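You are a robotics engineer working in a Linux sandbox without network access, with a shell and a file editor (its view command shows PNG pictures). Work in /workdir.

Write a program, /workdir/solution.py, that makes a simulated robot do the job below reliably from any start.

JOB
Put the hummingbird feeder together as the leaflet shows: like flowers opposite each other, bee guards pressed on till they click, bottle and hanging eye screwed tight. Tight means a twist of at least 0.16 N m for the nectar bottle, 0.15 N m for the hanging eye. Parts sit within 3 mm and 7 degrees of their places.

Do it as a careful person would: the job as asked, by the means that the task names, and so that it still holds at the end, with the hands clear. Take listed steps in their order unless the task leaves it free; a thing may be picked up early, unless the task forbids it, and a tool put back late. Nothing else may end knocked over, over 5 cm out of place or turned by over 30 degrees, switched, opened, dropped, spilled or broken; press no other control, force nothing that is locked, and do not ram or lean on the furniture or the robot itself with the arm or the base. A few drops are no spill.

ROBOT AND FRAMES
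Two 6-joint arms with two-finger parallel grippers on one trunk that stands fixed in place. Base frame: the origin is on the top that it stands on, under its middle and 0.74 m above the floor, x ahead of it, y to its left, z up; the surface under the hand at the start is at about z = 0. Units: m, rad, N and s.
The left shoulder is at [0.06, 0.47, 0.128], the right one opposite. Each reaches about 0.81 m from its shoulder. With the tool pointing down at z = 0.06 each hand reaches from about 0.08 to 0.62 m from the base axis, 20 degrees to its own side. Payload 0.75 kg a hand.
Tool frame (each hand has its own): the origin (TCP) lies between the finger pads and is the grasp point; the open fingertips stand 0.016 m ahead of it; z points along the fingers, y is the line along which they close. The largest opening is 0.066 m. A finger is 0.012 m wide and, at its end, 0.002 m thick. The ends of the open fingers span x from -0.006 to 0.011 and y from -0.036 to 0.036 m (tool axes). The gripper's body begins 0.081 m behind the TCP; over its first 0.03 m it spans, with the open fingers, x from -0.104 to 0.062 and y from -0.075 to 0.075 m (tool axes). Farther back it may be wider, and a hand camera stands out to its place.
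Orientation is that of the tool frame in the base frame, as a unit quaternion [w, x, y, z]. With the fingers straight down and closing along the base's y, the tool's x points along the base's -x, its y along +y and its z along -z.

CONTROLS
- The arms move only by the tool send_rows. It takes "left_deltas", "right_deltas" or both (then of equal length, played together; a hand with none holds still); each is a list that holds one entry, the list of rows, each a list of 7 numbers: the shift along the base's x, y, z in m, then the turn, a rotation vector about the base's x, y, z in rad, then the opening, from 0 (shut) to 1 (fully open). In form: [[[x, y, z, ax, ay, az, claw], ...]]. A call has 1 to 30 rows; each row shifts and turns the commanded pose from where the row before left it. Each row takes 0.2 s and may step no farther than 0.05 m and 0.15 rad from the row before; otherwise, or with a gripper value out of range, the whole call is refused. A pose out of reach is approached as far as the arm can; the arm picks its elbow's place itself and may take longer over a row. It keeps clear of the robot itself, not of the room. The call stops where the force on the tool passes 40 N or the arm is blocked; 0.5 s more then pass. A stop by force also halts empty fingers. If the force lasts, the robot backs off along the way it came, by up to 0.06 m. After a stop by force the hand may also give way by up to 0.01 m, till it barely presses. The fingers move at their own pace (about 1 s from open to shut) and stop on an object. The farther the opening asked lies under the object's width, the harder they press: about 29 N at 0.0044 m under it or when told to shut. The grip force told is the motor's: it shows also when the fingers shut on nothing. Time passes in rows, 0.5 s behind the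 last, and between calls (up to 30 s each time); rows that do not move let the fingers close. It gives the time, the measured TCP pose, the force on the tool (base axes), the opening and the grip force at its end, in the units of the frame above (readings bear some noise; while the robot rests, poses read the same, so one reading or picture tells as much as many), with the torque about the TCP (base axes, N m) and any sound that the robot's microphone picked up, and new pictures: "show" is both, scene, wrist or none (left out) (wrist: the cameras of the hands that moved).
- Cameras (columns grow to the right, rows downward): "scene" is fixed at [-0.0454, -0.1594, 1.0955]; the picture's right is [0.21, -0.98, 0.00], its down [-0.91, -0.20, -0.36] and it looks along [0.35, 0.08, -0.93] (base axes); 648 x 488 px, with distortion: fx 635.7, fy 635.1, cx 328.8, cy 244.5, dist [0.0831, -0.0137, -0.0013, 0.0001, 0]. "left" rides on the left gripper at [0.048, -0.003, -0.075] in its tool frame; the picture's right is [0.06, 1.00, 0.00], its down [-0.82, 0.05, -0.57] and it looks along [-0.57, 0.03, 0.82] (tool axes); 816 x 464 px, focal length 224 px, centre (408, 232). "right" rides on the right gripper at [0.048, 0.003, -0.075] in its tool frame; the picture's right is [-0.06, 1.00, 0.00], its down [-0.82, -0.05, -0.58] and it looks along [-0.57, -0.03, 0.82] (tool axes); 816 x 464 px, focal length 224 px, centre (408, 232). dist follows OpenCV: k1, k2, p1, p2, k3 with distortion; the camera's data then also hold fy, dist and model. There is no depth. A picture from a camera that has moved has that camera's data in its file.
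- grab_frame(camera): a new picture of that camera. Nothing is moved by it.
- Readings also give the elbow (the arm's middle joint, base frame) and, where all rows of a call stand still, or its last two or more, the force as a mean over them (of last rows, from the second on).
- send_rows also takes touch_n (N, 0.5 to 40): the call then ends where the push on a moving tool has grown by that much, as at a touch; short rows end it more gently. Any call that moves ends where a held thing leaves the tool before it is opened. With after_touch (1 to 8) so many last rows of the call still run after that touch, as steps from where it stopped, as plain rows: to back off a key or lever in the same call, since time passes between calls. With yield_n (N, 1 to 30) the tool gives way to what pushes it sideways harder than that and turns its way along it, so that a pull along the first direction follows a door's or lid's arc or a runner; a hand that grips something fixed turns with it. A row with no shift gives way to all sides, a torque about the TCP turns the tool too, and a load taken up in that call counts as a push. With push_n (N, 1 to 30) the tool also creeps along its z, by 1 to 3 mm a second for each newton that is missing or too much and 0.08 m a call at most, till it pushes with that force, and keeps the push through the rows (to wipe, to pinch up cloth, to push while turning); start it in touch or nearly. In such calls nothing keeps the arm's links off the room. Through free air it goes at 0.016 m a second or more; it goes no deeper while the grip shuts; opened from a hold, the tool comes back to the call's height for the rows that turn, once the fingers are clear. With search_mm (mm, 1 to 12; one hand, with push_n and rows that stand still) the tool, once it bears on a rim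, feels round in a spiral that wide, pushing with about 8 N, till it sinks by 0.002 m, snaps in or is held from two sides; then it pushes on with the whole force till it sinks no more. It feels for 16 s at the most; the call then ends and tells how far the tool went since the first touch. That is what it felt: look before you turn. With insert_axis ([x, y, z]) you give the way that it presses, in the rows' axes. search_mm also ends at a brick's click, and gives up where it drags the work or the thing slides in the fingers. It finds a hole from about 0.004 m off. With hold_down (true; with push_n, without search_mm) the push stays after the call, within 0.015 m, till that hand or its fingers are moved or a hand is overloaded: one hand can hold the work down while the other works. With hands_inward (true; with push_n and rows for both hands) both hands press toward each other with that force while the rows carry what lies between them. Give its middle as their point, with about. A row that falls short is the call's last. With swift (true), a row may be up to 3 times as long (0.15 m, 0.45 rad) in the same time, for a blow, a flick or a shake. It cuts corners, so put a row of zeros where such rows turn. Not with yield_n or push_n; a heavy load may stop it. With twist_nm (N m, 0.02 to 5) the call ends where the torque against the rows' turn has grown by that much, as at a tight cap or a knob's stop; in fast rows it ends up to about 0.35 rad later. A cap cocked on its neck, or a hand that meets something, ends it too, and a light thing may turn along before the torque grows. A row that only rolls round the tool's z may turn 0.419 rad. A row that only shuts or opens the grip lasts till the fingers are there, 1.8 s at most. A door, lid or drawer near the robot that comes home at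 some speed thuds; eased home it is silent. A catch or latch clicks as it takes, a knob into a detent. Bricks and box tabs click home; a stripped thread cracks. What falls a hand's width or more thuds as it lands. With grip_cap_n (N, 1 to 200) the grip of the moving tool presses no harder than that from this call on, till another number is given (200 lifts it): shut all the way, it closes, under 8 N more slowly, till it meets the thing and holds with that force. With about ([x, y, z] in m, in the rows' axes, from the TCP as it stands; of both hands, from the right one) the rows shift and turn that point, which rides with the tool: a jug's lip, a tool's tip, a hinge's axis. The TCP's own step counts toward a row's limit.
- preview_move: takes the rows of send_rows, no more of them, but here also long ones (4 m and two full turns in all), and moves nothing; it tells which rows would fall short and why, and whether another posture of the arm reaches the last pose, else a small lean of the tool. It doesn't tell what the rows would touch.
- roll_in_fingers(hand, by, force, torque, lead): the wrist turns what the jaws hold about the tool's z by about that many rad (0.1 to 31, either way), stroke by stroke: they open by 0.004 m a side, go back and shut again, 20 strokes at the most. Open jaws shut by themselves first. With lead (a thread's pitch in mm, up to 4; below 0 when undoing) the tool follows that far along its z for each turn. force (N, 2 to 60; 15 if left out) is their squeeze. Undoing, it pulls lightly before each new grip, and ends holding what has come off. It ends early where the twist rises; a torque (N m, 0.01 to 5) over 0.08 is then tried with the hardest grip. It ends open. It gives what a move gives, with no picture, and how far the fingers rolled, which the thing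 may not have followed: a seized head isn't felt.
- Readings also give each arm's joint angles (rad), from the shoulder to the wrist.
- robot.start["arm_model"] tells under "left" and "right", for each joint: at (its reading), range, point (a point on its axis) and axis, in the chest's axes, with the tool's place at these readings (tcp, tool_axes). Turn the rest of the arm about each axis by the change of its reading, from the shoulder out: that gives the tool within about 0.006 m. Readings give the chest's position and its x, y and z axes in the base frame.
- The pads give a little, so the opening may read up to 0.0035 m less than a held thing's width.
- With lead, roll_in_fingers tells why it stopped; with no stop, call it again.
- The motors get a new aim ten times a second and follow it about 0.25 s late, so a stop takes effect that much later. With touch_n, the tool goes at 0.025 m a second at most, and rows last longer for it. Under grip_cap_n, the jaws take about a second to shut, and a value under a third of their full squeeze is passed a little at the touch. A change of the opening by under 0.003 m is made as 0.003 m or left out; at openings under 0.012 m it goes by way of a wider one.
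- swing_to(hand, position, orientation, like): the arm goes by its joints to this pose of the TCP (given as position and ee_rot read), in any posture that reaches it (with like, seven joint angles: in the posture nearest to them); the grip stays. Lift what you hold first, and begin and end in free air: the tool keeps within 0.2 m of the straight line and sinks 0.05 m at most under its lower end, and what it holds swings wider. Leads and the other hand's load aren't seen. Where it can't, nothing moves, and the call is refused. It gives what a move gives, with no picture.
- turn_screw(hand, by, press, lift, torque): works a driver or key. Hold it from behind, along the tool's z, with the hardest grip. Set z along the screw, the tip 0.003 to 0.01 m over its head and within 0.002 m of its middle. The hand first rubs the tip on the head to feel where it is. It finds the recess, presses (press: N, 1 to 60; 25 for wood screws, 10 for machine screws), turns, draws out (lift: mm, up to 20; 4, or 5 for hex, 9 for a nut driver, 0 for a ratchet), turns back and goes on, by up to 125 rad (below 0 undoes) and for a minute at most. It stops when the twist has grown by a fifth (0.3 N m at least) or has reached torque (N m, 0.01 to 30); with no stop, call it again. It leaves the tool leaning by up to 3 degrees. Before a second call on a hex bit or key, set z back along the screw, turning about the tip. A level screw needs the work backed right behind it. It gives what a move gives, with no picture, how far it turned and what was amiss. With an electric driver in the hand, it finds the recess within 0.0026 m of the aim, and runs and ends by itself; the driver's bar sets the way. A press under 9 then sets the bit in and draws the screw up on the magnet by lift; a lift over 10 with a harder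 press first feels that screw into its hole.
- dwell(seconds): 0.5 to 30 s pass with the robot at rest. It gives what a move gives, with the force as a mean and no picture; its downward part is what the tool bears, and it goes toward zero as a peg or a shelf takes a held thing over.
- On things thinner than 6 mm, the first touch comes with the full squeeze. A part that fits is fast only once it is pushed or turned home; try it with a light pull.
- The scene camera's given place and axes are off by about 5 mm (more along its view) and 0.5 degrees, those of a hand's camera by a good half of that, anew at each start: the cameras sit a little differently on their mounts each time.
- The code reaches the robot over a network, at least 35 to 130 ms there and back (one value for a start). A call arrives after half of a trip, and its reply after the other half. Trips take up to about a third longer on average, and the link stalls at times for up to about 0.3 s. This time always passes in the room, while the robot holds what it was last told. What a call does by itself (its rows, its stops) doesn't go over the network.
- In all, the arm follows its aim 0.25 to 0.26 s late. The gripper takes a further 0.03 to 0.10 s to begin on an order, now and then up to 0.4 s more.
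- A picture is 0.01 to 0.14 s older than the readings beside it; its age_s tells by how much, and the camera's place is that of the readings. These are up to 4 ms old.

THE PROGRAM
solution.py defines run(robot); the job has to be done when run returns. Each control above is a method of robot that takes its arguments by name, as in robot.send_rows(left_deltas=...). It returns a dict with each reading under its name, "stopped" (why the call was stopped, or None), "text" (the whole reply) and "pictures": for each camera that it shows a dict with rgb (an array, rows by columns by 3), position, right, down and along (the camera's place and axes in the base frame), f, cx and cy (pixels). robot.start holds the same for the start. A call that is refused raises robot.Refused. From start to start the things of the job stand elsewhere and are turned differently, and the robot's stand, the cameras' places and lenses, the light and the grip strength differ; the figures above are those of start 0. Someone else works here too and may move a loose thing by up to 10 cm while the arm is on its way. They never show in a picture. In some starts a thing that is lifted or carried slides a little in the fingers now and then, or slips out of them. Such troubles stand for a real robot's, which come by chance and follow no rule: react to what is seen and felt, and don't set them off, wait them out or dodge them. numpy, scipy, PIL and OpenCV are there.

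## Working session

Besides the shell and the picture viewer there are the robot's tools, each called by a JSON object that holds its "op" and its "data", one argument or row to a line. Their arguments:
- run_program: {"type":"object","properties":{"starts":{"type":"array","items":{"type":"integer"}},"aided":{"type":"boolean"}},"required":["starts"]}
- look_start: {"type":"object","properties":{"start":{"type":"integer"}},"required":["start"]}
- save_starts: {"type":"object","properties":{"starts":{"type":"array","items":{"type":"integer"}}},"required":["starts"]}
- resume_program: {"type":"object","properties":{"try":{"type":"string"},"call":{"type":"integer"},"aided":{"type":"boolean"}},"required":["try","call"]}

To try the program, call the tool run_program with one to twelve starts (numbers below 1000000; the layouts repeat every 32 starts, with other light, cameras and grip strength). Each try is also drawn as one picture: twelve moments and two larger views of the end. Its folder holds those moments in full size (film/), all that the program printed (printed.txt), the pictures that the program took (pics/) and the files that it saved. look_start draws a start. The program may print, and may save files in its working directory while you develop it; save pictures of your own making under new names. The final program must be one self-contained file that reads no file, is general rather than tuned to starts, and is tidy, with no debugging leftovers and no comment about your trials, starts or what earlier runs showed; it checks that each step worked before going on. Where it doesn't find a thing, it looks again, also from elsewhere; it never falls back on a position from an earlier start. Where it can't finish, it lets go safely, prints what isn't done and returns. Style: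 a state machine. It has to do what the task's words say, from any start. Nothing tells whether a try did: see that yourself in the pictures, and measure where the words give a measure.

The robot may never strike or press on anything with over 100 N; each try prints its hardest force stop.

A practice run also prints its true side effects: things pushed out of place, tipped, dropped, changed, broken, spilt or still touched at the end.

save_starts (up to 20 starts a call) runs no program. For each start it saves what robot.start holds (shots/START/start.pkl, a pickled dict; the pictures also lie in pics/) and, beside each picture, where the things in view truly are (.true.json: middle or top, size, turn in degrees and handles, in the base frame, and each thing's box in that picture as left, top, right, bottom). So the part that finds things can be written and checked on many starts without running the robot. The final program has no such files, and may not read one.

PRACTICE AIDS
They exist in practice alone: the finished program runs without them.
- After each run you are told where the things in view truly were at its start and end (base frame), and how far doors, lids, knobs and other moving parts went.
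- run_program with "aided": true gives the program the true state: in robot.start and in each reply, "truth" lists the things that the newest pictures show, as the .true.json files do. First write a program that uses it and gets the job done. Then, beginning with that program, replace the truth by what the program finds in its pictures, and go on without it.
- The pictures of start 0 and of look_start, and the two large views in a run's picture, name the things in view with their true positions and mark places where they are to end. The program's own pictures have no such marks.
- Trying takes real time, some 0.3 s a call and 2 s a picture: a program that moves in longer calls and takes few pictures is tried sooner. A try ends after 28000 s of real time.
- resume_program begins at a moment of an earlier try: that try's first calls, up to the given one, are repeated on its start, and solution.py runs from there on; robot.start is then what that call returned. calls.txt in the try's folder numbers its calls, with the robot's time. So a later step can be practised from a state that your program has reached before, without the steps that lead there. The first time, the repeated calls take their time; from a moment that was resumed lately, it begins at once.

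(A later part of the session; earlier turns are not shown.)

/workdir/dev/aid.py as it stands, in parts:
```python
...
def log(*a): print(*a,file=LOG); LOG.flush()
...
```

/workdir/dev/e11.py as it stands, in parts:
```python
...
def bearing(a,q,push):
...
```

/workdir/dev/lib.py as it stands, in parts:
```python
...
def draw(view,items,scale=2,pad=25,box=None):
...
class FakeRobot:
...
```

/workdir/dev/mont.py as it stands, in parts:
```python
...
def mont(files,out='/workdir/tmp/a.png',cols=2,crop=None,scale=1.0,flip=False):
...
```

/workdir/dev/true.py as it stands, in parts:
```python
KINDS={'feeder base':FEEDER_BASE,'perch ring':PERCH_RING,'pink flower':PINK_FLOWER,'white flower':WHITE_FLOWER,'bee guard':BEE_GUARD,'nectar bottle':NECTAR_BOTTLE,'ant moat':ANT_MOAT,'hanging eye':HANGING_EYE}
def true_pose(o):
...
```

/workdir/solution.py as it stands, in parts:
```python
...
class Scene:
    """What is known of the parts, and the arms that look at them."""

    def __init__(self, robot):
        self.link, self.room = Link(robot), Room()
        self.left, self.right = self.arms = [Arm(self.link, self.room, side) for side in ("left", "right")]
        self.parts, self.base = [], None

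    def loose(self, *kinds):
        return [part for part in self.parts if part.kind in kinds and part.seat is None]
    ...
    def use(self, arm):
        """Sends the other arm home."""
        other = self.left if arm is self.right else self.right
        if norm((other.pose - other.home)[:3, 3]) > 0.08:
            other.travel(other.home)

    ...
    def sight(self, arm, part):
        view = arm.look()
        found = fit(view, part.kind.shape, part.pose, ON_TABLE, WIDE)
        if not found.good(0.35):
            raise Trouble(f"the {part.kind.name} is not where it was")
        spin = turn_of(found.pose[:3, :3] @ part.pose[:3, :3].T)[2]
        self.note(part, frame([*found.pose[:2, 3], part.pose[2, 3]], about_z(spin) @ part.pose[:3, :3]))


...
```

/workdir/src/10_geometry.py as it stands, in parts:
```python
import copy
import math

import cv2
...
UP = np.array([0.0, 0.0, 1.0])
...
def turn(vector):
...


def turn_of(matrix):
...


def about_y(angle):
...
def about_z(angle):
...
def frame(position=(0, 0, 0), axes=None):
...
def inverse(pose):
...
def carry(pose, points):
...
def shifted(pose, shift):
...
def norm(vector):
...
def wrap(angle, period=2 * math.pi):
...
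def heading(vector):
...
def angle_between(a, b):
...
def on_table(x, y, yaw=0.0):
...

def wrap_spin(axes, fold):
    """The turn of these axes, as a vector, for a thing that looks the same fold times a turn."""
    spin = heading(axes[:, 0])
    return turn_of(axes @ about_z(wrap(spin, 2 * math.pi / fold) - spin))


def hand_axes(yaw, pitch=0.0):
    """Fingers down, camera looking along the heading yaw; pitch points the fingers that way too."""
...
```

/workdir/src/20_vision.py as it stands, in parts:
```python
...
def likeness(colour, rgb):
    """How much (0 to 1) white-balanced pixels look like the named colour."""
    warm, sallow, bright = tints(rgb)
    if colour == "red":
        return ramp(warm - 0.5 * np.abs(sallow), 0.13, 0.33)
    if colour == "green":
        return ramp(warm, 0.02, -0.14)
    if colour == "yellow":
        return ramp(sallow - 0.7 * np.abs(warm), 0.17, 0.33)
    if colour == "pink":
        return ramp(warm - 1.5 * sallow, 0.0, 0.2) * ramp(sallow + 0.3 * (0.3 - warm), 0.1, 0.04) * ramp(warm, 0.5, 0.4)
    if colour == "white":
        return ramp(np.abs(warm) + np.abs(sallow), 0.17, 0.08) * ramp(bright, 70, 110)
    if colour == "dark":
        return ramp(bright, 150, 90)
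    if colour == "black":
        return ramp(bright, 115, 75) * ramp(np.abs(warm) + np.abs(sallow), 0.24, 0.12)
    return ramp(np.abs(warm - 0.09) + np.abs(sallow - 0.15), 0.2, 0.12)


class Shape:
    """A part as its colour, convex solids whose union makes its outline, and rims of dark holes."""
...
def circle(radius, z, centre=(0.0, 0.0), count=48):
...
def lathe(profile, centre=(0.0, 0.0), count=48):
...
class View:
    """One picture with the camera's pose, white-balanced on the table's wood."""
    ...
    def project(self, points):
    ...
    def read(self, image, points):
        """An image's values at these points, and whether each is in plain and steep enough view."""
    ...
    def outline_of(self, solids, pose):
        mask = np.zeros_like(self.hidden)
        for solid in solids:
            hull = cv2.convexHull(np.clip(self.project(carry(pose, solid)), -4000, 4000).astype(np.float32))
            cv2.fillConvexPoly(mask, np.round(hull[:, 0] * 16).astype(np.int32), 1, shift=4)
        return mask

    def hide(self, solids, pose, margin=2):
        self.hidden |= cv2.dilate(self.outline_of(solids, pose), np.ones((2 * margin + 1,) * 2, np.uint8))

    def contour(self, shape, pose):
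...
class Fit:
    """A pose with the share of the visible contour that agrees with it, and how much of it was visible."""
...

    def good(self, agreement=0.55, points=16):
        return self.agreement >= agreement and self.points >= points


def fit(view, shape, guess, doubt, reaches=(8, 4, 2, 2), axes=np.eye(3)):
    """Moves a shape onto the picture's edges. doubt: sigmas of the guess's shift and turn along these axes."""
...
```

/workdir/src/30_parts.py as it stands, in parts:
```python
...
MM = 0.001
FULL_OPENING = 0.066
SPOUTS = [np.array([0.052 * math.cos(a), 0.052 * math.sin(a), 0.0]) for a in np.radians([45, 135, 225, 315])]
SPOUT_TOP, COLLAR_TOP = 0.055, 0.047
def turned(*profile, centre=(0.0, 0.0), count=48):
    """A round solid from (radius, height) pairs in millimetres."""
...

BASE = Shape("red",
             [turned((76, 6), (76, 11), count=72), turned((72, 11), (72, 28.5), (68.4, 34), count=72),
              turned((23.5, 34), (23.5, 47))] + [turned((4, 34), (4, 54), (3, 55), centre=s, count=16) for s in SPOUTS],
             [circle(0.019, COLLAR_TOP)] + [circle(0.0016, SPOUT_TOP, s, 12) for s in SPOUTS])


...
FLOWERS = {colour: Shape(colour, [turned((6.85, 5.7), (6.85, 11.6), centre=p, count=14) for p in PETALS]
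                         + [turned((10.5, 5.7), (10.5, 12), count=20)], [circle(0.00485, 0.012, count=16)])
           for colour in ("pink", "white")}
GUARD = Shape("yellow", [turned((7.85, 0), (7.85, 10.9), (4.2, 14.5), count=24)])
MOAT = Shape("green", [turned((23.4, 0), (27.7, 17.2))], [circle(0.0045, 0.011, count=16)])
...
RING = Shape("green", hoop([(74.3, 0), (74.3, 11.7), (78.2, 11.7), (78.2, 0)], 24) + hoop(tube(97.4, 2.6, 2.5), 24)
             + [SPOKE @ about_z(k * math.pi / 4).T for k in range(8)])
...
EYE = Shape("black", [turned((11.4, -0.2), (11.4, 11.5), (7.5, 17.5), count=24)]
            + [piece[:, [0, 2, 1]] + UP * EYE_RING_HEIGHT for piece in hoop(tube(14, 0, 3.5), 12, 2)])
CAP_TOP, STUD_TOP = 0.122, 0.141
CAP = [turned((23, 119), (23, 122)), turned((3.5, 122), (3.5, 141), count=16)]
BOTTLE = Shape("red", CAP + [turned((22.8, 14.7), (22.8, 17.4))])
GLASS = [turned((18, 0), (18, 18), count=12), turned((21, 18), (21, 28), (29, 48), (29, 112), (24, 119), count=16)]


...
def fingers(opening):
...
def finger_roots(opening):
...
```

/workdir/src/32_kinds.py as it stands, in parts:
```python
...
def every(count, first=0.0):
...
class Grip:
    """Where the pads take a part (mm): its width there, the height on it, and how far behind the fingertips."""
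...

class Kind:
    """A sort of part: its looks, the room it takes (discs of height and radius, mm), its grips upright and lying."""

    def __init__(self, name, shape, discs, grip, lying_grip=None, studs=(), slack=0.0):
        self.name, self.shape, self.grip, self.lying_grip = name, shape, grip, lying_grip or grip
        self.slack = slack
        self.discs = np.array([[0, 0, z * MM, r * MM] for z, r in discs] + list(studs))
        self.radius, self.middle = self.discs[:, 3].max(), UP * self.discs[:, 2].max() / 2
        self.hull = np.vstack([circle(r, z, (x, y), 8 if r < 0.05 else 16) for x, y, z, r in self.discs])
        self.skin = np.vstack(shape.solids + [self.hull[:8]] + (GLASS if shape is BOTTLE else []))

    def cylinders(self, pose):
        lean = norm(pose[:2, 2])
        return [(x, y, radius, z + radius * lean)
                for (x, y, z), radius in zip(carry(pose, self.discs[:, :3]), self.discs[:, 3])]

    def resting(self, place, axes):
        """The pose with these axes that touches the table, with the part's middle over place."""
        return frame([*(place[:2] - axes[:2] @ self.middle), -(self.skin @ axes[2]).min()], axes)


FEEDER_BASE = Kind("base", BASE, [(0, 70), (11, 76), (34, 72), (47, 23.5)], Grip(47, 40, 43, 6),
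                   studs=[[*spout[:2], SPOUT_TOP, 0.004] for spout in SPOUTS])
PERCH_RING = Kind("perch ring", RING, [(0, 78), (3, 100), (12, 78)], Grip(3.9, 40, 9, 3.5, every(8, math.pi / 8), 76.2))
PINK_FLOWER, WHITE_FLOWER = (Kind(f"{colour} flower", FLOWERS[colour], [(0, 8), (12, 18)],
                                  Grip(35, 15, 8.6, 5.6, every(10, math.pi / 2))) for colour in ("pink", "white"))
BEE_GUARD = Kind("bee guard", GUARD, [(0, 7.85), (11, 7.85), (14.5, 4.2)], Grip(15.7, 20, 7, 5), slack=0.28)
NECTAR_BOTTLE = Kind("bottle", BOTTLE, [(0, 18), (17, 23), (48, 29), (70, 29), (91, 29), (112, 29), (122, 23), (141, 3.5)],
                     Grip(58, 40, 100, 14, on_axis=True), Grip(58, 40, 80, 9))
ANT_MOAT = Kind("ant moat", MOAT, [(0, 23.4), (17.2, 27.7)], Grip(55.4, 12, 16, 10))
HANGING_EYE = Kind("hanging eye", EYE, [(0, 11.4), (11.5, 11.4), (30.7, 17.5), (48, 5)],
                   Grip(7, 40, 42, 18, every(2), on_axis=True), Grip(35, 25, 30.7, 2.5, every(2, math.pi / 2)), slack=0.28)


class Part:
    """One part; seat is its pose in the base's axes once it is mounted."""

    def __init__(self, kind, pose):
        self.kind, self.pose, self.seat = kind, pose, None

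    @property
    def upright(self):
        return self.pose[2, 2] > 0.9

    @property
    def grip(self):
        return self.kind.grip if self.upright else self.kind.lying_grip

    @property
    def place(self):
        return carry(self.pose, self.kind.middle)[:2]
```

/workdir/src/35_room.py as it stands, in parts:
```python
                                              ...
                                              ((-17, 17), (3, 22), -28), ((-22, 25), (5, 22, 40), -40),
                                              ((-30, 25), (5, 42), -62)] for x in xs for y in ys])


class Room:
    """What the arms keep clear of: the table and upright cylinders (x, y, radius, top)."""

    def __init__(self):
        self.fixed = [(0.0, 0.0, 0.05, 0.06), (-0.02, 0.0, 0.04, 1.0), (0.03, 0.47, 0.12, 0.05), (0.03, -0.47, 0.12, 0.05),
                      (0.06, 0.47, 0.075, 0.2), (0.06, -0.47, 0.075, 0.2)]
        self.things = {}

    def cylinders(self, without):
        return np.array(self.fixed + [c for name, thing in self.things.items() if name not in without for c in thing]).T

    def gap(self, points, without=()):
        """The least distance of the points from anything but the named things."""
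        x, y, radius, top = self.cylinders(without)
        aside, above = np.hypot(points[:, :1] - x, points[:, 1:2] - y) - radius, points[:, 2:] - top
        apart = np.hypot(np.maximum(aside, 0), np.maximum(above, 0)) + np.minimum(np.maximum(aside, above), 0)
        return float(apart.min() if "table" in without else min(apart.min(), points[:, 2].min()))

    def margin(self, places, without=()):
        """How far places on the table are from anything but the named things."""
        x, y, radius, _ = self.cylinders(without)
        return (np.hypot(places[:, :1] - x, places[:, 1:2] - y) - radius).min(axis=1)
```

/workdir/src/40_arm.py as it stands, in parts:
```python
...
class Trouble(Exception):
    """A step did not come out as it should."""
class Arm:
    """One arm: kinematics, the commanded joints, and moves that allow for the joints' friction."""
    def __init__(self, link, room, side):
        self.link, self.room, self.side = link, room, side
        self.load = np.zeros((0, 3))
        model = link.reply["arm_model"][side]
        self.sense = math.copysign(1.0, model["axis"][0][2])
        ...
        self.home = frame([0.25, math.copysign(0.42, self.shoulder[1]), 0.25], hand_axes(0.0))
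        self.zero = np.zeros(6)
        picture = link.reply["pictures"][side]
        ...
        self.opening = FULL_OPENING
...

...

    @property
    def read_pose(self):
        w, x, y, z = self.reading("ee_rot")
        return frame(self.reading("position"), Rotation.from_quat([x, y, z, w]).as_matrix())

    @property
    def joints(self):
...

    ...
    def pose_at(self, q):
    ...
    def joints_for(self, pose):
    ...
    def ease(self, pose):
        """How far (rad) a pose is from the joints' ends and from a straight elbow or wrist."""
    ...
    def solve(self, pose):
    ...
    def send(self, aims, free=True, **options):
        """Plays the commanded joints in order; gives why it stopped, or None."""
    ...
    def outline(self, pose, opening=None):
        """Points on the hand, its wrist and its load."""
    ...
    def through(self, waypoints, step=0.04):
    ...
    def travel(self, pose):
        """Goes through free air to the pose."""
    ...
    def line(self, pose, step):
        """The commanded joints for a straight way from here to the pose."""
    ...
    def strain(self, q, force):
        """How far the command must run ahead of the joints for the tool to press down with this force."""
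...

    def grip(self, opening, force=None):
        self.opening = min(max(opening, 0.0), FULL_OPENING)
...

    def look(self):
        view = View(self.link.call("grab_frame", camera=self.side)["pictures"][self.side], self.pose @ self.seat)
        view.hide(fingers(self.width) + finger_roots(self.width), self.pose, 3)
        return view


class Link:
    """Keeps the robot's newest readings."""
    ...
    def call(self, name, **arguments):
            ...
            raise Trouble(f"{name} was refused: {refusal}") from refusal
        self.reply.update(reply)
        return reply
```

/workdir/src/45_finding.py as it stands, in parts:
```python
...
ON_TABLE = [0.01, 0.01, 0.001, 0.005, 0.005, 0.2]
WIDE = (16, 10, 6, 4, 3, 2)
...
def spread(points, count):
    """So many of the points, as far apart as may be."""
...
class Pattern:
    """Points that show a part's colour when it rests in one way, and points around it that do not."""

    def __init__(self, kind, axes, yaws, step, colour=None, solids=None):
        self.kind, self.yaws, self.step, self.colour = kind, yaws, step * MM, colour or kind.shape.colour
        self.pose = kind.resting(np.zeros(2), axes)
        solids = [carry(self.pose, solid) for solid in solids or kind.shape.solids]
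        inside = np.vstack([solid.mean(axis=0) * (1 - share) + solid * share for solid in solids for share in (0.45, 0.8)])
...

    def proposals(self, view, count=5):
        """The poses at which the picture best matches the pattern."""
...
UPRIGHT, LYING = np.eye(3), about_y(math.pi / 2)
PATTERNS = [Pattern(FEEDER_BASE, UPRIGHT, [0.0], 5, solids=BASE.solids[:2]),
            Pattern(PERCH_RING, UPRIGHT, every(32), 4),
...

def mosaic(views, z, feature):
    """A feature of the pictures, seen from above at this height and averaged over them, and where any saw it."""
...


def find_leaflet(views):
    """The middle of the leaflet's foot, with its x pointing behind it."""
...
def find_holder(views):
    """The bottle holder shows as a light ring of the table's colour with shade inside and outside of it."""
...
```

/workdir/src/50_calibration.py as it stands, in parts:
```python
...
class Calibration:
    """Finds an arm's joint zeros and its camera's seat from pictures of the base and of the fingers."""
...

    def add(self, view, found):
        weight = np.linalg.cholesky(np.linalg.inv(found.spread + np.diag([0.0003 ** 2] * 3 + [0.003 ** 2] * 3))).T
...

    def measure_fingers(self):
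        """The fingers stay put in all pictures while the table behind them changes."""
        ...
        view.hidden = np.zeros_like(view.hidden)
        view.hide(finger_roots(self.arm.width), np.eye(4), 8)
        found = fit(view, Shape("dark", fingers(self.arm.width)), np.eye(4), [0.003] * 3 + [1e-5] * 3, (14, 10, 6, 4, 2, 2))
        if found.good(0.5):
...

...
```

```bash
cd /workdir && cp -r src tmp/src_ctx3 && python3 - <<'E'
import re
def sub(f,a,b,n=1):
    s=open(f).read(); assert a in s,(f,a); open(f,'w').write(s.replace(a,b,n))
sub('src/10_geometry.py','import copy\nimport math\n','import collections\nimport copy\nimport enum\nimport math\n')
sub('src/10_geometry.py','def wrap_spin(','''def levelled(pose):
    return on_table(*pose[:2, 3], heading(pose[:3, 0]))


def wrap_spin(''')
sub('src/20_vision.py','''    if colour == "dark":''','''    if colour == "glass":
        return np.maximum(likeness("white", rgb), likeness("red", rgb))
    if colour == "dark":''')
sub('src/20_vision.py','''            hull = cv2.convexHull(np.clip(self.project(carry(pose, solid)), -4000, 4000).astype(np.float32))
            cv2.fillConvexPoly(mask, np.round(hull[:, 0] * 16).astype(np.int32), 1, shift=4)
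        return mask

    def hide(self, solids, pose, margin=2):
        self.hidden |= cv2.dilate(self.outline_of(solids, pose), np.ones((2 * margin + 1,) * 2, np.uint8))
''','''            points = carry(pose, solid)
            points = points[(points - self.camera[:3, 3]) @ self.camera[:3, 2] > 0.004]
            if len(points):
                hull = cv2.convexHull(np.clip(self.project(points), -4000, 4000).astype(np.float32))
                cv2.fillConvexPoly(mask, np.round(hull[:, 0] * 16).astype(np.int32), 1, shift=4)
        return mask

    def without(self, solids, pose, margin=2, spared=()):
        """The same view with these solids hidden."""
        view = copy.copy(self)
        mask = cv2.dilate(self.outline_of(solids, pose), np.ones((2 * margin + 1,) * 2, np.uint8))
        view.hidden = self.hidden | (mask & ~self.outline_of(spared, pose))
        return view
''')
sub('src/20_vision.py','''    def good(self, agreement=0.55, points=16):''','''    @property
    def merit(self):
        return self.agreement * math.sqrt(self.points)

    def good(self, agreement=0.55, points=16):''')
# parts
sub('src/30_parts.py','''BASE = Shape("red",
             [turned((76, 6), (76, 11), count=72), turned((72, 11), (72, 28.5), (68.4, 34), count=72),
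              turned((23.5, 34), (23.5, 47))] + [turned((4, 34), (4, 54), (3, 55), centre=s, count=16) for s in SPOUTS],
             [circle(0.019, COLLAR_TOP)] + [circle(0.0016, SPOUT_TOP, s, 12) for s in SPOUTS])
''','''COLLAR = turned((23.5, 34), (23.5, 47))
ROUND_BASE = Shape("red", [turned((76, 6), (76, 11), count=72), turned((72, 11), (72, 28.5), (68.4, 34), count=72), COLLAR],
                   [circle(0.019, COLLAR_TOP)])
SPOUT = Shape("red", [turned((4, 46), (4, 54), (3, 55), count=16)], [circle(0.0016, SPOUT_TOP, count=12)])
STEMS, BORES = ([points + spout for spout in SPOUTS] for points in (SPOUT.solids[0], SPOUT.holes[0]))
BASE = Shape("red", ROUND_BASE.solids + STEMS, ROUND_BASE.holes + BORES)
RINGED_BASE = Shape("red", [turned((73.5, 22.7), (72, 28.5), (68.4, 34), count=72), COLLAR] + STEMS, BASE.holes)
''')
sub('src/30_parts.py','''CAP_TOP, STUD_TOP = 0.122, 0.141
CAP = [turned((23, 119), (23, 122)), turned((3.5, 122), (3.5, 141), count=16)]
BOTTLE = Shape("red", CAP + [turned((22.8, 14.7), (22.8, 17.4))])
GLASS = [turned((18, 0), (18, 18), count=12), turned((21, 18), (21, 28), (29, 48), (29, 112), (24, 119), count=16)]
''','''CAP_TOP, STUD_TOP, HUB_TOP = 0.122, 0.141, 0.011
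CAP = Shape("red", [turned((23, 119), (23, 122)), turned((3.5, 122), (3.5, 141), count=16)])
STUD = Shape("red", [turned((3.5, 133), (3.5, 141), count=16)])
BOTTLE = Shape("red", CAP.solids + [turned((22.8, 14.7), (22.8, 17.4))])
GLASS = [turned((17.8, 0.3), (17.8, 15), count=24), turned((20.8, 17.4), (20.8, 26.3), count=24),
         turned((20.8, 26.3), (27.5, 47), (27.5, 113.3), (22.6, 119), count=24)]
WHOLE_BOTTLE = Shape("glass", BOTTLE.solids + GLASS)
LEAFLET_LEAN = math.radians(27)
LEAFLET = np.array([[0.0, y, z] for y in np.linspace(-0.215, 0.215, 20) for z in np.linspace(-0.005, 0.305, 16)])
''')
s=open('src/32_kinds.py').read()
a=s.index('class Kind:'); b=s.index('class Part:')
s=s[:a]+'''class Kind:
    """A sort of part: its looks and grips, upright and lying, and the room it takes (discs of height and radius, mm)."""

    def __init__(self, name, count, shape, discs, grip, lying_grip=None, lying_shape=None, studs=(), slack=0.0):
        self.name, self.count, self.shape, self.grip, self.slack = name, count, shape, grip, slack
        self.lying_shape, self.lying_grip = lying_shape or shape, lying_grip or grip
        self.discs = np.array([[0, 0, z * MM, r * MM] for z, r in discs] + list(studs))
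        self.radius, self.middle = self.discs[:, 3].max(), UP * self.discs[:, 2].max() / 2
        self.hull = np.vstack([circle(r, z, (x, y), 8 if r < 0.05 else 16) for x, y, z, r in self.discs])
        self.skin = np.vstack(self.lying_shape.solids + [circle(r, z, (x, y)) for x, y, z, r in self.discs if r > 0.02])

    def shape_at(self, pose):
        return self.shape if pose[2, 2] > 0.9 else self.lying_shape

    def cylinders(self, pose):
        lean = norm(pose[:2, 2])
        return [(x, y, radius, z + radius * lean)
                for (x, y, z), radius in zip(carry(pose, self.discs[:, :3]), self.discs[:, 3])]

    def resting(self, place, axes):
        """The pose with these axes that touches the table, with the part's middle over place."""
        return frame([*(place[:2] - axes[:2] @ self.middle), -(self.skin @ axes[2]).min()], axes)


FEEDER_BASE = Kind("base", 1, BASE, [(0, 70), (11, 76), (34, 72), (47, 23.5)], Grip(47, 40, 43, 6),
                   studs=[[*spout[:2], SPOUT_TOP, 0.004] for spout in SPOUTS])
PERCH_RING = Kind("perch ring", 1, RING, [(0, 78), (3, 100), (12, 78)], Grip(3.9, 40, 9, 3.5, every(8, math.pi / 8), 76.2))
PINK_FLOWER, WHITE_FLOWER = (Kind(f"{colour} flower", 2, FLOWERS[colour], [(0, 8), (12, 18)],
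                                  Grip(35, 15, 8.6, 5.6, every(10, math.pi / 2))) for colour in ("pink", "white"))
BEE_GUARD = Kind("bee guard", 4, GUARD, [(0, 7.85), (11, 7.85), (14.5, 4.2)], Grip(15.7, 20, 7, 5), slack=0.28)
NECTAR_BOTTLE = Kind("bottle", 1, BOTTLE, [(0, 18), (17, 23), (48, 29), (70, 29), (91, 29), (112, 29), (122, 23), (141, 3.5)],
                     Grip(58, 40, 100, 14, on_axis=True), Grip(58, 40, 80, 9), WHOLE_BOTTLE)
ANT_MOAT = Kind("ant moat", 1, MOAT, [(0, 23.4), (17.2, 27.7)], Grip(55.4, 12, 16, 10))
HANGING_EYE = Kind("hanging eye", 1, EYE, [(0, 11.4), (11.5, 11.4), (30.7, 17.5), (48, 5)],
                   Grip(7, 40, 42, 18, every(2), on_axis=True), Grip(35, 25, 30.7, 2.5, every(2, math.pi / 2)), slack=0.28)
LOOSE_KINDS = (PERCH_RING, NECTAR_BOTTLE, ANT_MOAT, PINK_FLOWER, WHITE_FLOWER, BEE_GUARD, HANGING_EYE)


'''+s[b:]
s=s.replace('''    @property
    def grip(self):''','''    @property
    def shape(self):
        return self.kind.shape_at(self.pose)

    @property
    def grip(self):''').replace('''    def __init__(self, kind, pose):
        self.kind, self.pose, self.seat = kind, pose, None''','''    def __init__(self, kind, pose):
        self.kind, self.pose, self.seat, self.fast = kind, pose, None, False''').replace("seat is its pose in the base's axes once it is mounted.","seat is its pose in the base's axes once it is on, and it is fast once that is checked.")
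open('src/32_kinds.py','w').write(s)
s=open('src/35_room.py').read()
s=s[:s.index('class Room:')]+'''FIXTURES = [(0.0, 0.0, 0.05, 0.06), (-0.02, 0.0, 0.04, 1.0), (0.03, 0.47, 0.12, 0.05), (0.03, -0.47, 0.12, 0.05),
            (0.06, 0.47, 0.075, 0.2), (0.06, -0.47, 0.075, 0.2)]


def beyond(*sides):
    """The distance from a convex body, given the distances beyond its sides."""
    return np.sqrt(sum(np.maximum(side, 0) ** 2 for side in sides)) + np.minimum(np.max(sides, axis=0), 0)


class Room:
    """What the arms keep clear of: the table, the leaflet and upright cylinders (x, y, radius, top)."""

    def __init__(self):
        self.things = {}
        self.put_leaflet(on_table(0.45, 0.0), 0.32)

    def put_leaflet(self, foot, half_width=0.22):
        self.panel, self.half_width = foot @ frame(axes=about_y(LEAFLET_LEAN)), half_width

    def from_leaflet(self, points):
        behind, aside, up = ((points - self.panel[:3, 3]) @ self.panel[:3, :3]).T
        return beyond(-behind, np.abs(aside) - self.half_width, up - 0.3)

    def cylinders(self, without):
        return np.array(FIXTURES + [c for name, thing in self.things.items() if name not in without for c in thing]).T

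    def gap(self, points, without=()):
        """The least distance of the points from anything but the named things."""
        x, y, radius, top = self.cylinders(without)
        apart = beyond(np.hypot(points[:, :1] - x, points[:, 1:2] - y) - radius, points[:, 2:] - top)
        least = min(apart.min(), self.from_leaflet(points).min())
        return float(least if "table" in without else min(least, points[:, 2].min()))

    def margin(self, places, without=()):
        """How far places on the table are from anything but the named things."""
        x, y, radius, _ = self.cylinders(without)
        apart = np.hypot(places[:, :1] - x, places[:, 1:2] - y) - radius
        return np.minimum(apart.min(axis=1), self.from_leaflet(np.c_[places, np.zeros(len(places))]))
'''
open('src/35_room.py','w').write(s.replace('for y in ys])\n\n\nFIX','for y in ys])\nFIX'))
sub('src/40_arm.py','''    def look(self):
        view = View(self.link.call("grab_frame", camera=self.side)["pictures"][self.side], self.pose @ self.seat)
        view.hide(fingers(self.width) + finger_roots(self.width), self.pose, 3)
        return view
''','''    def shoot(self):
        picture = self.link.call("grab_frame", camera=self.side)["pictures"][self.side]
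        return Shot(self, picture, self.joints, self.width)

    def look(self):
        return self.shoot().view()


class Shot(collections.namedtuple("Shot", "arm picture joints width")):
    """A picture with the readings that place it once the arm is calibrated."""

    def view(self):
        hand = self.arm.pose_at(self.joints)
        view = View(self.picture, hand @ self.arm.seat)
        return view.without(fingers(self.width) + finger_roots(self.width), hand, 3 if self.arm.calibrated else 14)
''')
sub('src/40_arm.py','self.zero = np.zeros(6)','self.zero, self.calibrated = np.zeros(6), False')
sub('src/40_arm.py','''    def grip(self, opening, force=None):''','''    def bearing(self, q, push):
        """The command that leaves the joints at q while the tool presses down with this force."""
        aim = q + self.lead.mean(axis=0) + self.strain(q, push)
        aim[1] += (self.lead[1, 1] - self.lead[0, 1]) / 2 * (push > 0)
        return aim

    def bear(self, q, push, **options):
        return self.send(self.through([self.bearing(q, push)]), free=False, **options)

    def grip(self, opening, force=None):''')
sub('src/40_arm.py','''        self.reply.update(reply)
        return reply
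''','''        self.reply.update(reply)
        return reply

    def heard(self, *sounds):
        return any(line.startswith("heard") and sound in line for line in self.reply["text"].splitlines() for sound in sounds)
''')
# finding
sub('src/45_finding.py','''    def __init__(self, kind, axes, yaws, step, colour=None, solids=None):
        self.kind, self.yaws, self.step, self.colour = kind, yaws, step * MM, colour or kind.shape.colour
        self.pose = kind.resting(np.zeros(2), axes)
        solids = [carry(self.pose, solid) for solid in solids or kind.shape.solids]''','''    def __init__(self, kind, axes, yaws, step, solids=None, lift=0.0):
        self.pose = shifted(kind.resting(np.zeros(2), axes), UP * lift)
        self.kind, self.yaws, self.step, self.colour = kind, yaws, step * MM, kind.shape_at(self.pose).colour
        solids = [carry(self.pose, solid) for solid in solids or kind.shape_at(self.pose).solids]''')
s=open('src/45_finding.py').read()
a=s.index('PATTERNS = ['); b=s.index('def mosaic')
s=s[:a]+'''HOLDER_FLOOR = 0.005
BASE_PATTERN = Pattern(FEEDER_BASE, UPRIGHT, [0.0], 5, BASE.solids[:2])
PATTERNS = [Pattern(PERCH_RING, UPRIGHT, every(32), 4),
            Pattern(NECTAR_BOTTLE, LYING, every(24) / 2, 6, GLASS[1:]),
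            Pattern(NECTAR_BOTTLE, UPRIGHT, [0.0], 3, CAP.solids[:1], HOLDER_FLOOR / 2),
            Pattern(ANT_MOAT, UPRIGHT, [0.0], 3),
            Pattern(PINK_FLOWER, UPRIGHT, every(5) / 5, 2),
            Pattern(WHITE_FLOWER, UPRIGHT, every(5) / 5, 2),
            Pattern(BEE_GUARD, UPRIGHT, [0.0], 2),
            Pattern(HANGING_EYE, about_y(math.radians(104)) @ about_z(math.pi / 2), every(24), 2),
            Pattern(HANGING_EYE, UPRIGHT, every(12) / 2, 2)]


def fit_resting(view, kind, guess, doubt=ON_TABLE, reaches=WIDE):
    """Fits a part that rests on the table: its place and heading."""
    found = fit(view, kind.shape_at(guess), guess, doubt, reaches)
    spin = turn_of(found.pose[:3, :3] @ guess[:3, :3].T)[2]
    found.pose = frame([*found.pose[:2, 3], guess[2, 3]], about_z(spin) @ guess[:3, :3])
    return found


def sightings(view, kind):
    """Fits of this kind of part wherever a picture seems to show one."""
    guesses = [pose for pattern in PATTERNS if pattern.kind is kind for pose in pattern.proposals(view)]
    guesses += [kind.resting(carry(pose, kind.middle), about_z(math.pi) @ pose[:3, :3])
                for pose in guesses if kind.shape_at(pose) is WHOLE_BOTTLE]
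    return [found for found in (fit_resting(view, kind, guess) for guess in guesses) if found.good(0.4, 10)]


def support(views, kind, pose):
    """How far the pictures that should show a part at this pose bear it out."""
    fits = [fit_resting(view, kind, pose, [0.003, 0.003, 0.001, 0.005, 0.005, 0.1], (5, 3, 2))
            for view in views if view.read(view.hidden, carry(pose, kind.hull))[1].mean() > 0.4]
    return sum((found.agreement - 0.4) * min(found.points * 0.0005 / kind.radius, 1.0) for found in fits)


def find_parts(views, kind, count, room):
    """The poses of up to so many parts of a kind that the pictures agree on."""
    candidates = []
    for found in sorted((found for view in views for found in sightings(view, kind)), key=lambda found: -found.merit):
        part = Part(kind, found.pose)
        if room.margin(part.place[None])[0] > 0 and not any(
                norm(part.place - other.place) < 0.006 and part.pose[:3, 2] @ other.pose[:3, 2] > 0.9 for other in candidates):
            candidates.append(part)
    parts = []
    for score, part in sorted(((support(views, kind, part.pose), part) for part in candidates[:8 * kind.count + 12]),
                              key=lambda option: -option[0]):
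        if score > 0.12 and len(parts) < count and all(norm(part.place - other.place) > 1.5 * kind.radius for other in parts):
            parts.append(part)
    return parts


def spun_to_spouts(view, pose, flowers):
    """The base's pose turned so that the spouts' bores, and the flowers that are on, lie where the picture has them."""
    light = np.log(view.rgb.max(axis=-1) + 15)
    poses = [pose @ frame(axes=about_z(spin)) for spin in every(240)]

    def mean(image, points):
        values, seen = view.read(image, np.array([carry(option, points) for option in poses]))
        return np.sum(values * seen, axis=1) / np.maximum(seen.sum(axis=1), 1), seen.all(axis=1)

    scores = np.zeros(len(poses))
    for spout in SPOUTS:
        (bore, seen), (rim, whole) = (mean(light, circle(radius, SPOUT_TOP, spout, 8)) for radius in (0.0006, 0.003))
        scores += np.clip(rim - bore, -0.1, 0.6) * seen * whole
    for flower in flowers:
        scores += 2 * mean(likeness(flower.shape.colour, view.rgb), carry(flower.seat, circle(0.012, 0.012, count=20)))[0]
    return poses[int(np.argmax(scores))]


'''+s[b:]
open('src/45_finding.py','w').write(s)
# calibration
sub('src/50_calibration.py','''        view.hide(finger_roots(self.arm.width), np.eye(4), 8)
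''','''        view = view.without(finger_roots(self.arm.width), np.eye(4), 8)
''')
sub('src/50_calibration.py','''    def add(self, view, found):''','''    def stations(self, base, chance, count=8):
        """Poses of the hand that show the base, with the joints as different as may be."""
        arm, poses = self.arm, []
        for _ in range(4000):
            yaw = heading(base[:3, 3] - arm.shoulder) + chance.uniform(-2.8, 2.8)
            axes = turn([*chance.uniform(-0.65, 0.65, 2), 0.0]) @ hand_axes(yaw)
            aside = about_z(yaw)[:, 0] * chance.uniform(0.02, 0.05)
            pose = frame(base[:3, 3] + UP * 0.04 - axes[:, 2] * chance.uniform(0.09, 0.16) + aside, axes)
            if len(poses) < 80 and arm.ease(pose) > 0.15 and arm.room.gap(arm.outline(pose)) > 0.03:
                poses.append(pose)
        if len(poses) < count:
            raise Trouble(f"the {arm.side} arm cannot get near the base")
        joints = np.array([arm.joints_for(pose) for pose in poses]) * [1, 2, 2, 1.5, 1.5, 0.5]
        return [poses[k] for k in sorted(spread(joints, count), key=lambda k: joints[k, 5])]

    def add(self, view, found):''')
open('src/50_calibration.py','a').write('''

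def reconcile(places):
    """Turns both arms' waist zeros so that they agree on the base, given where each has it; gives its pose."""
    def swung(arm, angle):
        return frame(arm.shoulder, about_z(angle)) @ frame(-arm.shoulder) @ places[arm]

    def misses(angles):
        off = inverse(swung(arms[0], angles[0])) @ swung(arms[1], angles[1])
        return np.r_[off[:2, 3] / 0.001, wrap_spin(off[:3, :3], 4)[2] / 0.01, angles / 0.04]

    arms = list(places)
    angles = least_squares(misses, np.zeros(2), x_scale=0.01).x
    for arm, angle in zip(arms, angles):
        arm.zero[0] += arm.sense * angle
    return swung(arms[1], angles[1])
''')
E
cat > src/55_scene.py <<'E'


# -------------------------------------------------------------------- scene

LOOKOUTS = [(0.25, -0.41, -70), (0.43, -0.36, 0), (0.27, -0.27, 0), (0.39, -0.13, 0), (0.22, -0.07, 70), (0.16, -0.22, 170)]
FIXTURE_SOLIDS = [lathe([(radius, z) for z in np.linspace(0, min(top, 0.3), 8)], (x, y), 16) for x, y, radius, top in FIXTURES]
ANYHOW = [0.02, 0.02, 0.02, 0.05, 0.05, 0.05]
NEARLY = [0.004, 0.004, 0.001, 0.005, 0.005, 0.04]


class Scene:
    """What is known of the parts, and the arms that look at them."""

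    def __init__(self, robot):
        self.link, self.room, self.chance = Link(robot), Room(), np.random.default_rng(0)
        self.left, self.right = self.arms = [Arm(self.link, self.room, side) for side in ("left", "right")]
        self.base, self.parts, self.tours = Part(FEEDER_BASE, np.eye(4)), [], 0

    def loose(self, *kinds):
        return [part for part in self.parts if part.kind in kinds and part.seat is None]

    def mounted(self, *kinds):
        return [part for part in self.parts if part.kind in kinds and part.seat is not None]

    def note(self, part, pose):
        part.pose = pose
        self.room.things[part] = part.kind.cylinders(pose)
        for rider in self.mounted(*LOOSE_KINDS) if part is self.base else ():
            self.note(rider, pose @ rider.seat)

    def riders(self, part):
        return [part] + (self.mounted(*LOOSE_KINDS) if part is self.base else [])

    def lift(self, part):
        for lifted in self.riders(part):
            self.room.things.pop(lifted, None)

    def use(self, arm):
        """Sends the other arm home."""
        other = self.left if arm is self.right else self.right
        if norm((other.pose - other.home)[:3, 3]) > 0.08:
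            other.travel(other.home)

    def tour(self):
        """Pictures of the whole table, each time from somewhat different places."""
        shots = []
        for arm in self.arms:
            self.use(arm)
            arm.opening = FULL_OPENING
            for lookout in LOOKOUTS:
                x, y, yaw = lookout + self.chance.uniform(-1, 1, 3) * [0.025, 0.025, 30] * (self.tours > 0)
                poses = (frame([x, y * arm.sense, z], hand_axes(math.radians(yaw) * arm.sense)) for z in (0.22, 0.25, 0.28))
                pose = next((p for p in poses if arm.ease(p) > 0.02 and self.room.gap(arm.outline(p)) > 0.03), None)
                if pose is not None:
                    arm.travel(pose)
                    shots.append(arm.shoot())
        self.tours += 1
        return shots

    def fit_base(self, view, guess, doubt=NEARLY, reaches=(10, 6, 4, 3, 2)):
        """Fits the base where the parts on it leave it in view."""
        def solids(*kinds):
            return [carry(part.seat, part.kind.skin) for part in self.mounted(*kinds)]

        view = view.without(solids(PINK_FLOWER, WHITE_FLOWER), guess, 4, STEMS)
        view = view.without(solids(BEE_GUARD, NECTAR_BOTTLE, ANT_MOAT, HANGING_EYE), guess, 4)
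        return fit(view, RINGED_BASE if self.mounted(PERCH_RING) else BASE, guess, doubt, reaches)

    def find_base(self, view, doubt):
        """The best fit of the base anywhere in a picture, however it is turned."""
        best = Fit(self.base.pose)
        for guess in [self.base.pose] + BASE_PATTERN.proposals(view, 2):
            rough = fit(view, ROUND_BASE, guess, doubt, (25, 16, 10, 6, 4))
            if rough.points:
                guess = spun_to_spouts(view, rough.pose, self.mounted(PINK_FLOWER, WHITE_FLOWER))
                best = max(best, self.fit_base(view, guess, doubt, (6, 4, 3, 2)), key=lambda found: found.merit)
        return best

    def place_base(self, views, doubt):
        best = max((self.find_base(view, doubt) for view in views), key=lambda found: found.agreement * found.merit)
        if not best.good(0.45, 60):
            raise Trouble("the base is not to be seen")
        self.note(self.base, levelled(best.pose))

    def calibrate(self, arm):
        """Calibrates an arm on the base; gives the first pose from which it saw it well."""
        self.use(arm)
        calibration, posts = Calibration(arm), []
        for pose in calibration.stations(self.base.pose, self.chance):
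            arm.travel(pose)
            view = arm.look()
            found = self.find_base(view, ANYHOW)
            if found.good(0.55, 100):
                calibration.add(view, found)
                self.note(self.base, calibration.solve()[1])
                posts.append((found.merit, pose))
        if len(posts) >= 6:
            calibration.measure_fingers()
            misfit, place = calibration.solve()
            if misfit < 3:
                arm.calibrated = True
                self.note(self.base, place)
                return max(posts, key=lambda post: post[0])[1]
        arm.zero, arm.seat = np.zeros(6), calibration.seat
        raise Trouble(f"the {arm.side} arm's pictures of the base do not agree")

    def calibrate_both(self):
        """Calibrates the arms, then makes them agree on the base once it has stood still for both."""
        x, y = self.base.place
        self.room.things["unseen"] = [(x, y, 0.5, 0.06)] + [(*spot[:2], 0.06, 0.15) for spot in circle(0.25, 0.0, (x, y), 14)]
        posts, places = {}, {}
        for arm in self.arms:
            posts[arm], places[arm] = self.calibrate(arm), self.base.pose
        for arm in self.arms * 2:
            self.use(arm)
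            arm.travel(posts[arm])
            self.place_base([arm.look()], ANYHOW)
            if norm((self.base.pose - places[arm])[:2, 3]) < 0.004:
                break
            places[arm] = self.base.pose
        self.note(self.base, reconcile(places))
        del self.room.things["unseen"]

    def survey(self, views):
        """Finds the leaflet, the base, the loose parts and the bottle holder."""
        if "holder" not in self.room.things:
            self.room.put_leaflet(find_leaflet(views))
        views = [view.without([LEAFLET], self.room.panel, 4).without(FIXTURE_SOLIDS, np.eye(4)) for view in views]
        self.place_base(views, ON_TABLE)
        for part in self.loose(*LOOSE_KINDS):
            self.lift(part)
        self.parts = self.mounted(*LOOSE_KINDS)
        for part in self.riders(self.base):
            views = [view.without([part.kind.skin], part.pose) for view in views]
        holder = self.room.things.pop("holder", None)
        for kind in LOOSE_KINDS:
            count = kind.count - len(self.mounted(kind))
            for part in find_parts(views, kind, count, self.room) if count else ():
                self.parts.append(part)
                self.note(part, part.pose)
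                views = [view.without(kind.lying_shape.solids, part.pose) for view in views]
        standing = [bottle for bottle in self.loose(NECTAR_BOTTLE) if bottle.upright]
        self.room.things["holder"] = holder or [(*(standing[0].place if standing else find_holder(views)[0]), 0.04, 0.017)]
        for bottle in standing:
            in_holder = norm(bottle.place - self.room.things["holder"][0][:2]) < 0.02
            self.note(bottle, frame([*bottle.place, HOLDER_FLOOR * in_holder]))

    def sight(self, arm, part):
        """Looks at a part on the table and notes where it is."""
        view = arm.look()
        found = self.fit_base(view, part.pose, ON_TABLE, WIDE) if part is self.base else fit_resting(view, part.kind, part.pose)
        if not found.good(0.35):
            raise Trouble(f"the {part.kind.name} is not where it was")
        self.note(part, levelled(found.pose) if part is self.base else found.pose)

    def in_hand(self, arm, part, held, view):
        """A part's pose in the hand, as the picture shows it."""
        doubt = [0.002, 0.001, 0.002, 0.04 if part.kind is PERCH_RING else 0.01, 0.04, 0.03]
        guess = arm.pose @ held
        if part is self.base:
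            found = self.fit_base(view, guess)
        else:
            found = fit(view, part.shape, guess, doubt, (8, 4, 3, 2), arm.pose[:3, :3])
        return inverse(arm.pose) @ found.pose if found.good(0.35) else held
E
cat > dev/sv.py <<'E'
from lib import *
RUNS=[9,14,28,33,35,37,42,47,50,56]
def load(k,calibrated=True):
    d=pickle.load(open(f'/workdir/runs/017_start{k}/survey.pkl','rb')); sc=Scene(FakeRobot(k%32)); V=[]
    for a in sc.arms: a.zero,a.seat=d['cal'][a.side] if calibrated else (np.zeros(6),d['seats0'][a.side]); a.calibrated=calibrated
    for e in d['D']:
        a=sc.left if e['side']=='left' else sc.right
        v=Shot(a,dict(rgb=cv2.imdecode(e['png'],1),f=e['f'],cx=e['cx'],cy=e['cy']),e['q'],e['w']).view(); v.e=e; V.append(v)
    return sc,V,d['T']
NAMES={v:k for k,v in KINDS.items()}
def compare(sc,T):
    out=[]
    for name,kind in KINDS.items():
        P=[p for p in [sc.base]+sc.parts if p.kind is kind]; O=[o for o in T if o['name']==name]
        if len(P)<len(O): out.append(f'MISSING {name}')
        for p in P:
            o=min(O,key=lambda o:norm(p.place-o['centre'][:2])); d=norm(p.place-o['centre'][:2])*1000
            if d>6 or p.upright!=(o['tilt']<20): out.append(f'{name} {d:.0f}mm up={p.upright}')
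            fold={FEEDER_BASE:4,PERCH_RING:8,PINK_FLOWER:5,WHITE_FLOWER:5}.get(kind)
            e=math.degrees(wrap(heading(p.pose[:3,0])-math.radians(o['yaw']),2*math.pi/fold)) if fold else math.degrees(angle_between(p.pose[:3,2],true_pose(o)[:3,2])) if kind is HANGING_EYE else 0
            if abs(e)>6: out.append(f'{name} yaw {e:.0f}')
    o=[o for o in T if o['name']=='bottle holder']
    if o and norm(np.array(sc.room.things['holder'][0][:2])-o[0]['centre'][:2])>.008: out.append('holder')
    return out
E
cat > dev/d1.py <<'E'
from sv import *
import time,lib
_s=lib.support; S=[]
def support(v,k,p):
    r=_s(v,k,p); S.append((k,r,carry(p,k.middle)[:2])); return r
lib.support=support
for k in RUNS:
    sc,V,T=load(k,False); t=time.time(); sc.place_base(V[:12],ANYHOW); o=[o for o in T if o['name']=='feeder base'][0]
    s='%d rough %s'%(k,((sc.base.place-o['centre'][:2])*1000).round()); F=[]
    for v in V[12:]:
        f=sc.find_base(v,ANYHOW); F.append((f.agreement,f.points,abs(math.degrees(wrap(heading(f.pose[:3,0])-math.radians(o['yaw']),math.pi/2)))))
    F=np.array(F); s+=' cal good %d yawerr %s'%(((F[:,0]>.55)&(F[:,1]>100)).sum(),np.sort(F[:,2])[-2:].round())
    sc,V,T=load(k); t=time.time(); S.clear(); sc.survey(V[:12]); print(s,compare(sc,T),'%.0fs'%(time.time()-t))
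    s='    '
    for kind in LOOSE_KINDS:
        O=[np.array(o['centre'][:2]) for o in T if o['name']==NAMES[kind]]
        s+=' %s %.1f/%.1f'%(kind.name[:3],min(max([r for q,r,p in S if q is kind and norm(p-o)<.012],default=0) for o in O),max([r for q,r,p in S if q is kind and min(norm(p-o) for o in O)>.025],default=0))
    print(s)
E
cd dev && timeout 570 python3 d1.py
```

```text
9 rough [27. 15.] cal good 16 yawerr [3. 3.] ['feeder base 7mm up=True', 'perch ring 6mm up=True', 'pink flower 7mm up=True', 'white flower 12mm up=True', 'hanging eye 7mm up=False'] 19s
     per 2.7/0.0 bot 1.7/-0.2 ant 2.3/0.0 pin 0.8/0.0 whi 0.9/0.0 bee 1.2/0.0 han 3.9/0.4
14 rough [14.  7.] cal good 15 yawerr [3. 6.] ['pink flower 6mm up=True', 'bee guard 11mm up=True', 'bee guard 10mm up=True', 'nectar bottle 10mm up=False', 'ant moat 9mm up=True', 'hanging eye 6mm up=False', 'holder'] 18s
     per 1.8/0.0 bot 0.5/-0.3 ant 0.5/0.0 pin 0.4/0.0 whi 1.2/0.0 bee 0.6/0.0 han 1.9/0.3
28 rough [-6. 10.] cal good 16 yawerr [3. 3.] ['feeder base 6mm up=True'] 17s
     per 1.7/0.0 bot 1.0/-0.3 ant 1.5/0.1 pin 0.6/0.0 whi 0.7/0.0 bee 0.4/0.0 han 1.4/0.4
33 rough [ 3. -5.] cal good 16 yawerr [4. 4.] [] 14s
     per 2.6/0.0 bot 0.3/0.0 ant 2.0/0.0 pin 1.2/0.0 whi 1.4/0.0 bee 1.8/0.0 han 2.2/0.2
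35 rough [13. -4.] cal good 16 yawerr [3. 4.] ['white flower 7mm up=True'] 16s
     per 0.5/0.0 bot 0.4/0.0 ant 1.2/0.0 pin 1.1/0.0 whi 1.0/-0.3 bee 0.5/0.0 han 2.3/0.2
37 rough [10.  6.] cal good 16 yawerr [2. 2.] ['perch ring yaw -22', 'pink flower 8mm up=True'] 17s
     per 1.2/0.0 bot 2.0/0.0 ant 1.8/0.0 pin 1.6/0.0 whi 1.7/0.0 bee 1.8/0.0 han 1.7/0.2
42 rough [13. 16.] cal good 16 yawerr [5. 6.] ['perch ring yaw -18', 'pink flower 6mm up=True'] 15s
     per 1.4/0.0 bot 1.9/0.0 ant 1.7/0.0 pin 0.2/0.0 whi 0.5/0.0 bee 1.8/0.0 han 1.3/0.3
47 rough [13. -6.] cal good 16 yawerr [4. 4.] ['perch ring yaw 20', 'white flower 6mm up=True'] 15s
     per 1.4/0.0 bot 1.3/0.0 ant 2.1/0.0 pin 1.1/0.0 whi 1.7/0.0 bee 0.6/0.0 han 1.9/0.1
50 rough [ 3. -9.] cal good 16 yawerr [2. 2.] ['pink flower 8mm up=True'] 14s
     per 1.6/0.0 bot 0.5/0.0 ant 2.5/0.0 pin 0.4/0.0 whi 1.5/0.1 bee 1.6/0.0 han 1.7/0.4
56 rough [2. 7.] cal good 16 yawerr [1. 2.] [] 15s
     per 1.6/0.0 bot 0.8/-0.6 ant 2.1/0.0 pin 0.6/0.0 whi 2.3/0.0 bee 0.6/0.0 han 1.6/0.1
```

```bash
cd /workdir/dev && cat > d2.py <<'E'
from sv import *
ims=[]
for k,kind in ((42,PINK_FLOWER),(50,PINK_FLOWER),(14,PINK_FLOWER),(28,BEE_GUARD),(14,ANT_MOAT),(33,NECTAR_BOTTLE)):
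    sc,V,T=load(k); V=V[:12]; sc.survey(V)
    p=min(sc.loose(kind),key=lambda p:support(V,kind,p.pose)); s=f'{k} {kind.name}'; n=0
    for i,v in enumerate(V):
        if v.read(v.hidden,carry(p.pose,kind.hull))[1].mean()>.4:
            f=fit_resting(v,kind,p.pose,[.003,.003,.001,.005,.005,.1],(5,3,2)); g=fit_resting(v,kind,p.pose)
            s+=' %d:%.2f/%d (%.2f %.0fmm)'%(i,f.agreement,f.points,g.agreement,norm((g.pose-p.pose)[:3,3])*1000)
            if n<3: ims.append(sq(draw(v,[(p.shape,f.pose)],4,10),200)); n+=1
    print(s)
mont(ims,cols=6)
E
python3 d2.py
```

```text
42 pink flower 1:0.89/53 (0.87 0mm) 7:0.08/60 (0.86 17mm)
50 pink flower 10:0.84/31 (0.84 0mm) 11:0.46/41 (0.49 3mm)
14 pink flower 4:0.18/28 (0.80 10mm) 11:0.96/47 (0.96 0mm)
28 bee guard 11:0.87/15 (0.87 0mm)
14 ant moat 6:0.61/88 (0.60 2mm) 7:0.70/60 (0.93 0mm) 8:0.31/45 (0.36 2mm) 10:0.53/30 (0.60 2mm)
33 bottle 11:0.79/133 (0.82 1mm)
```

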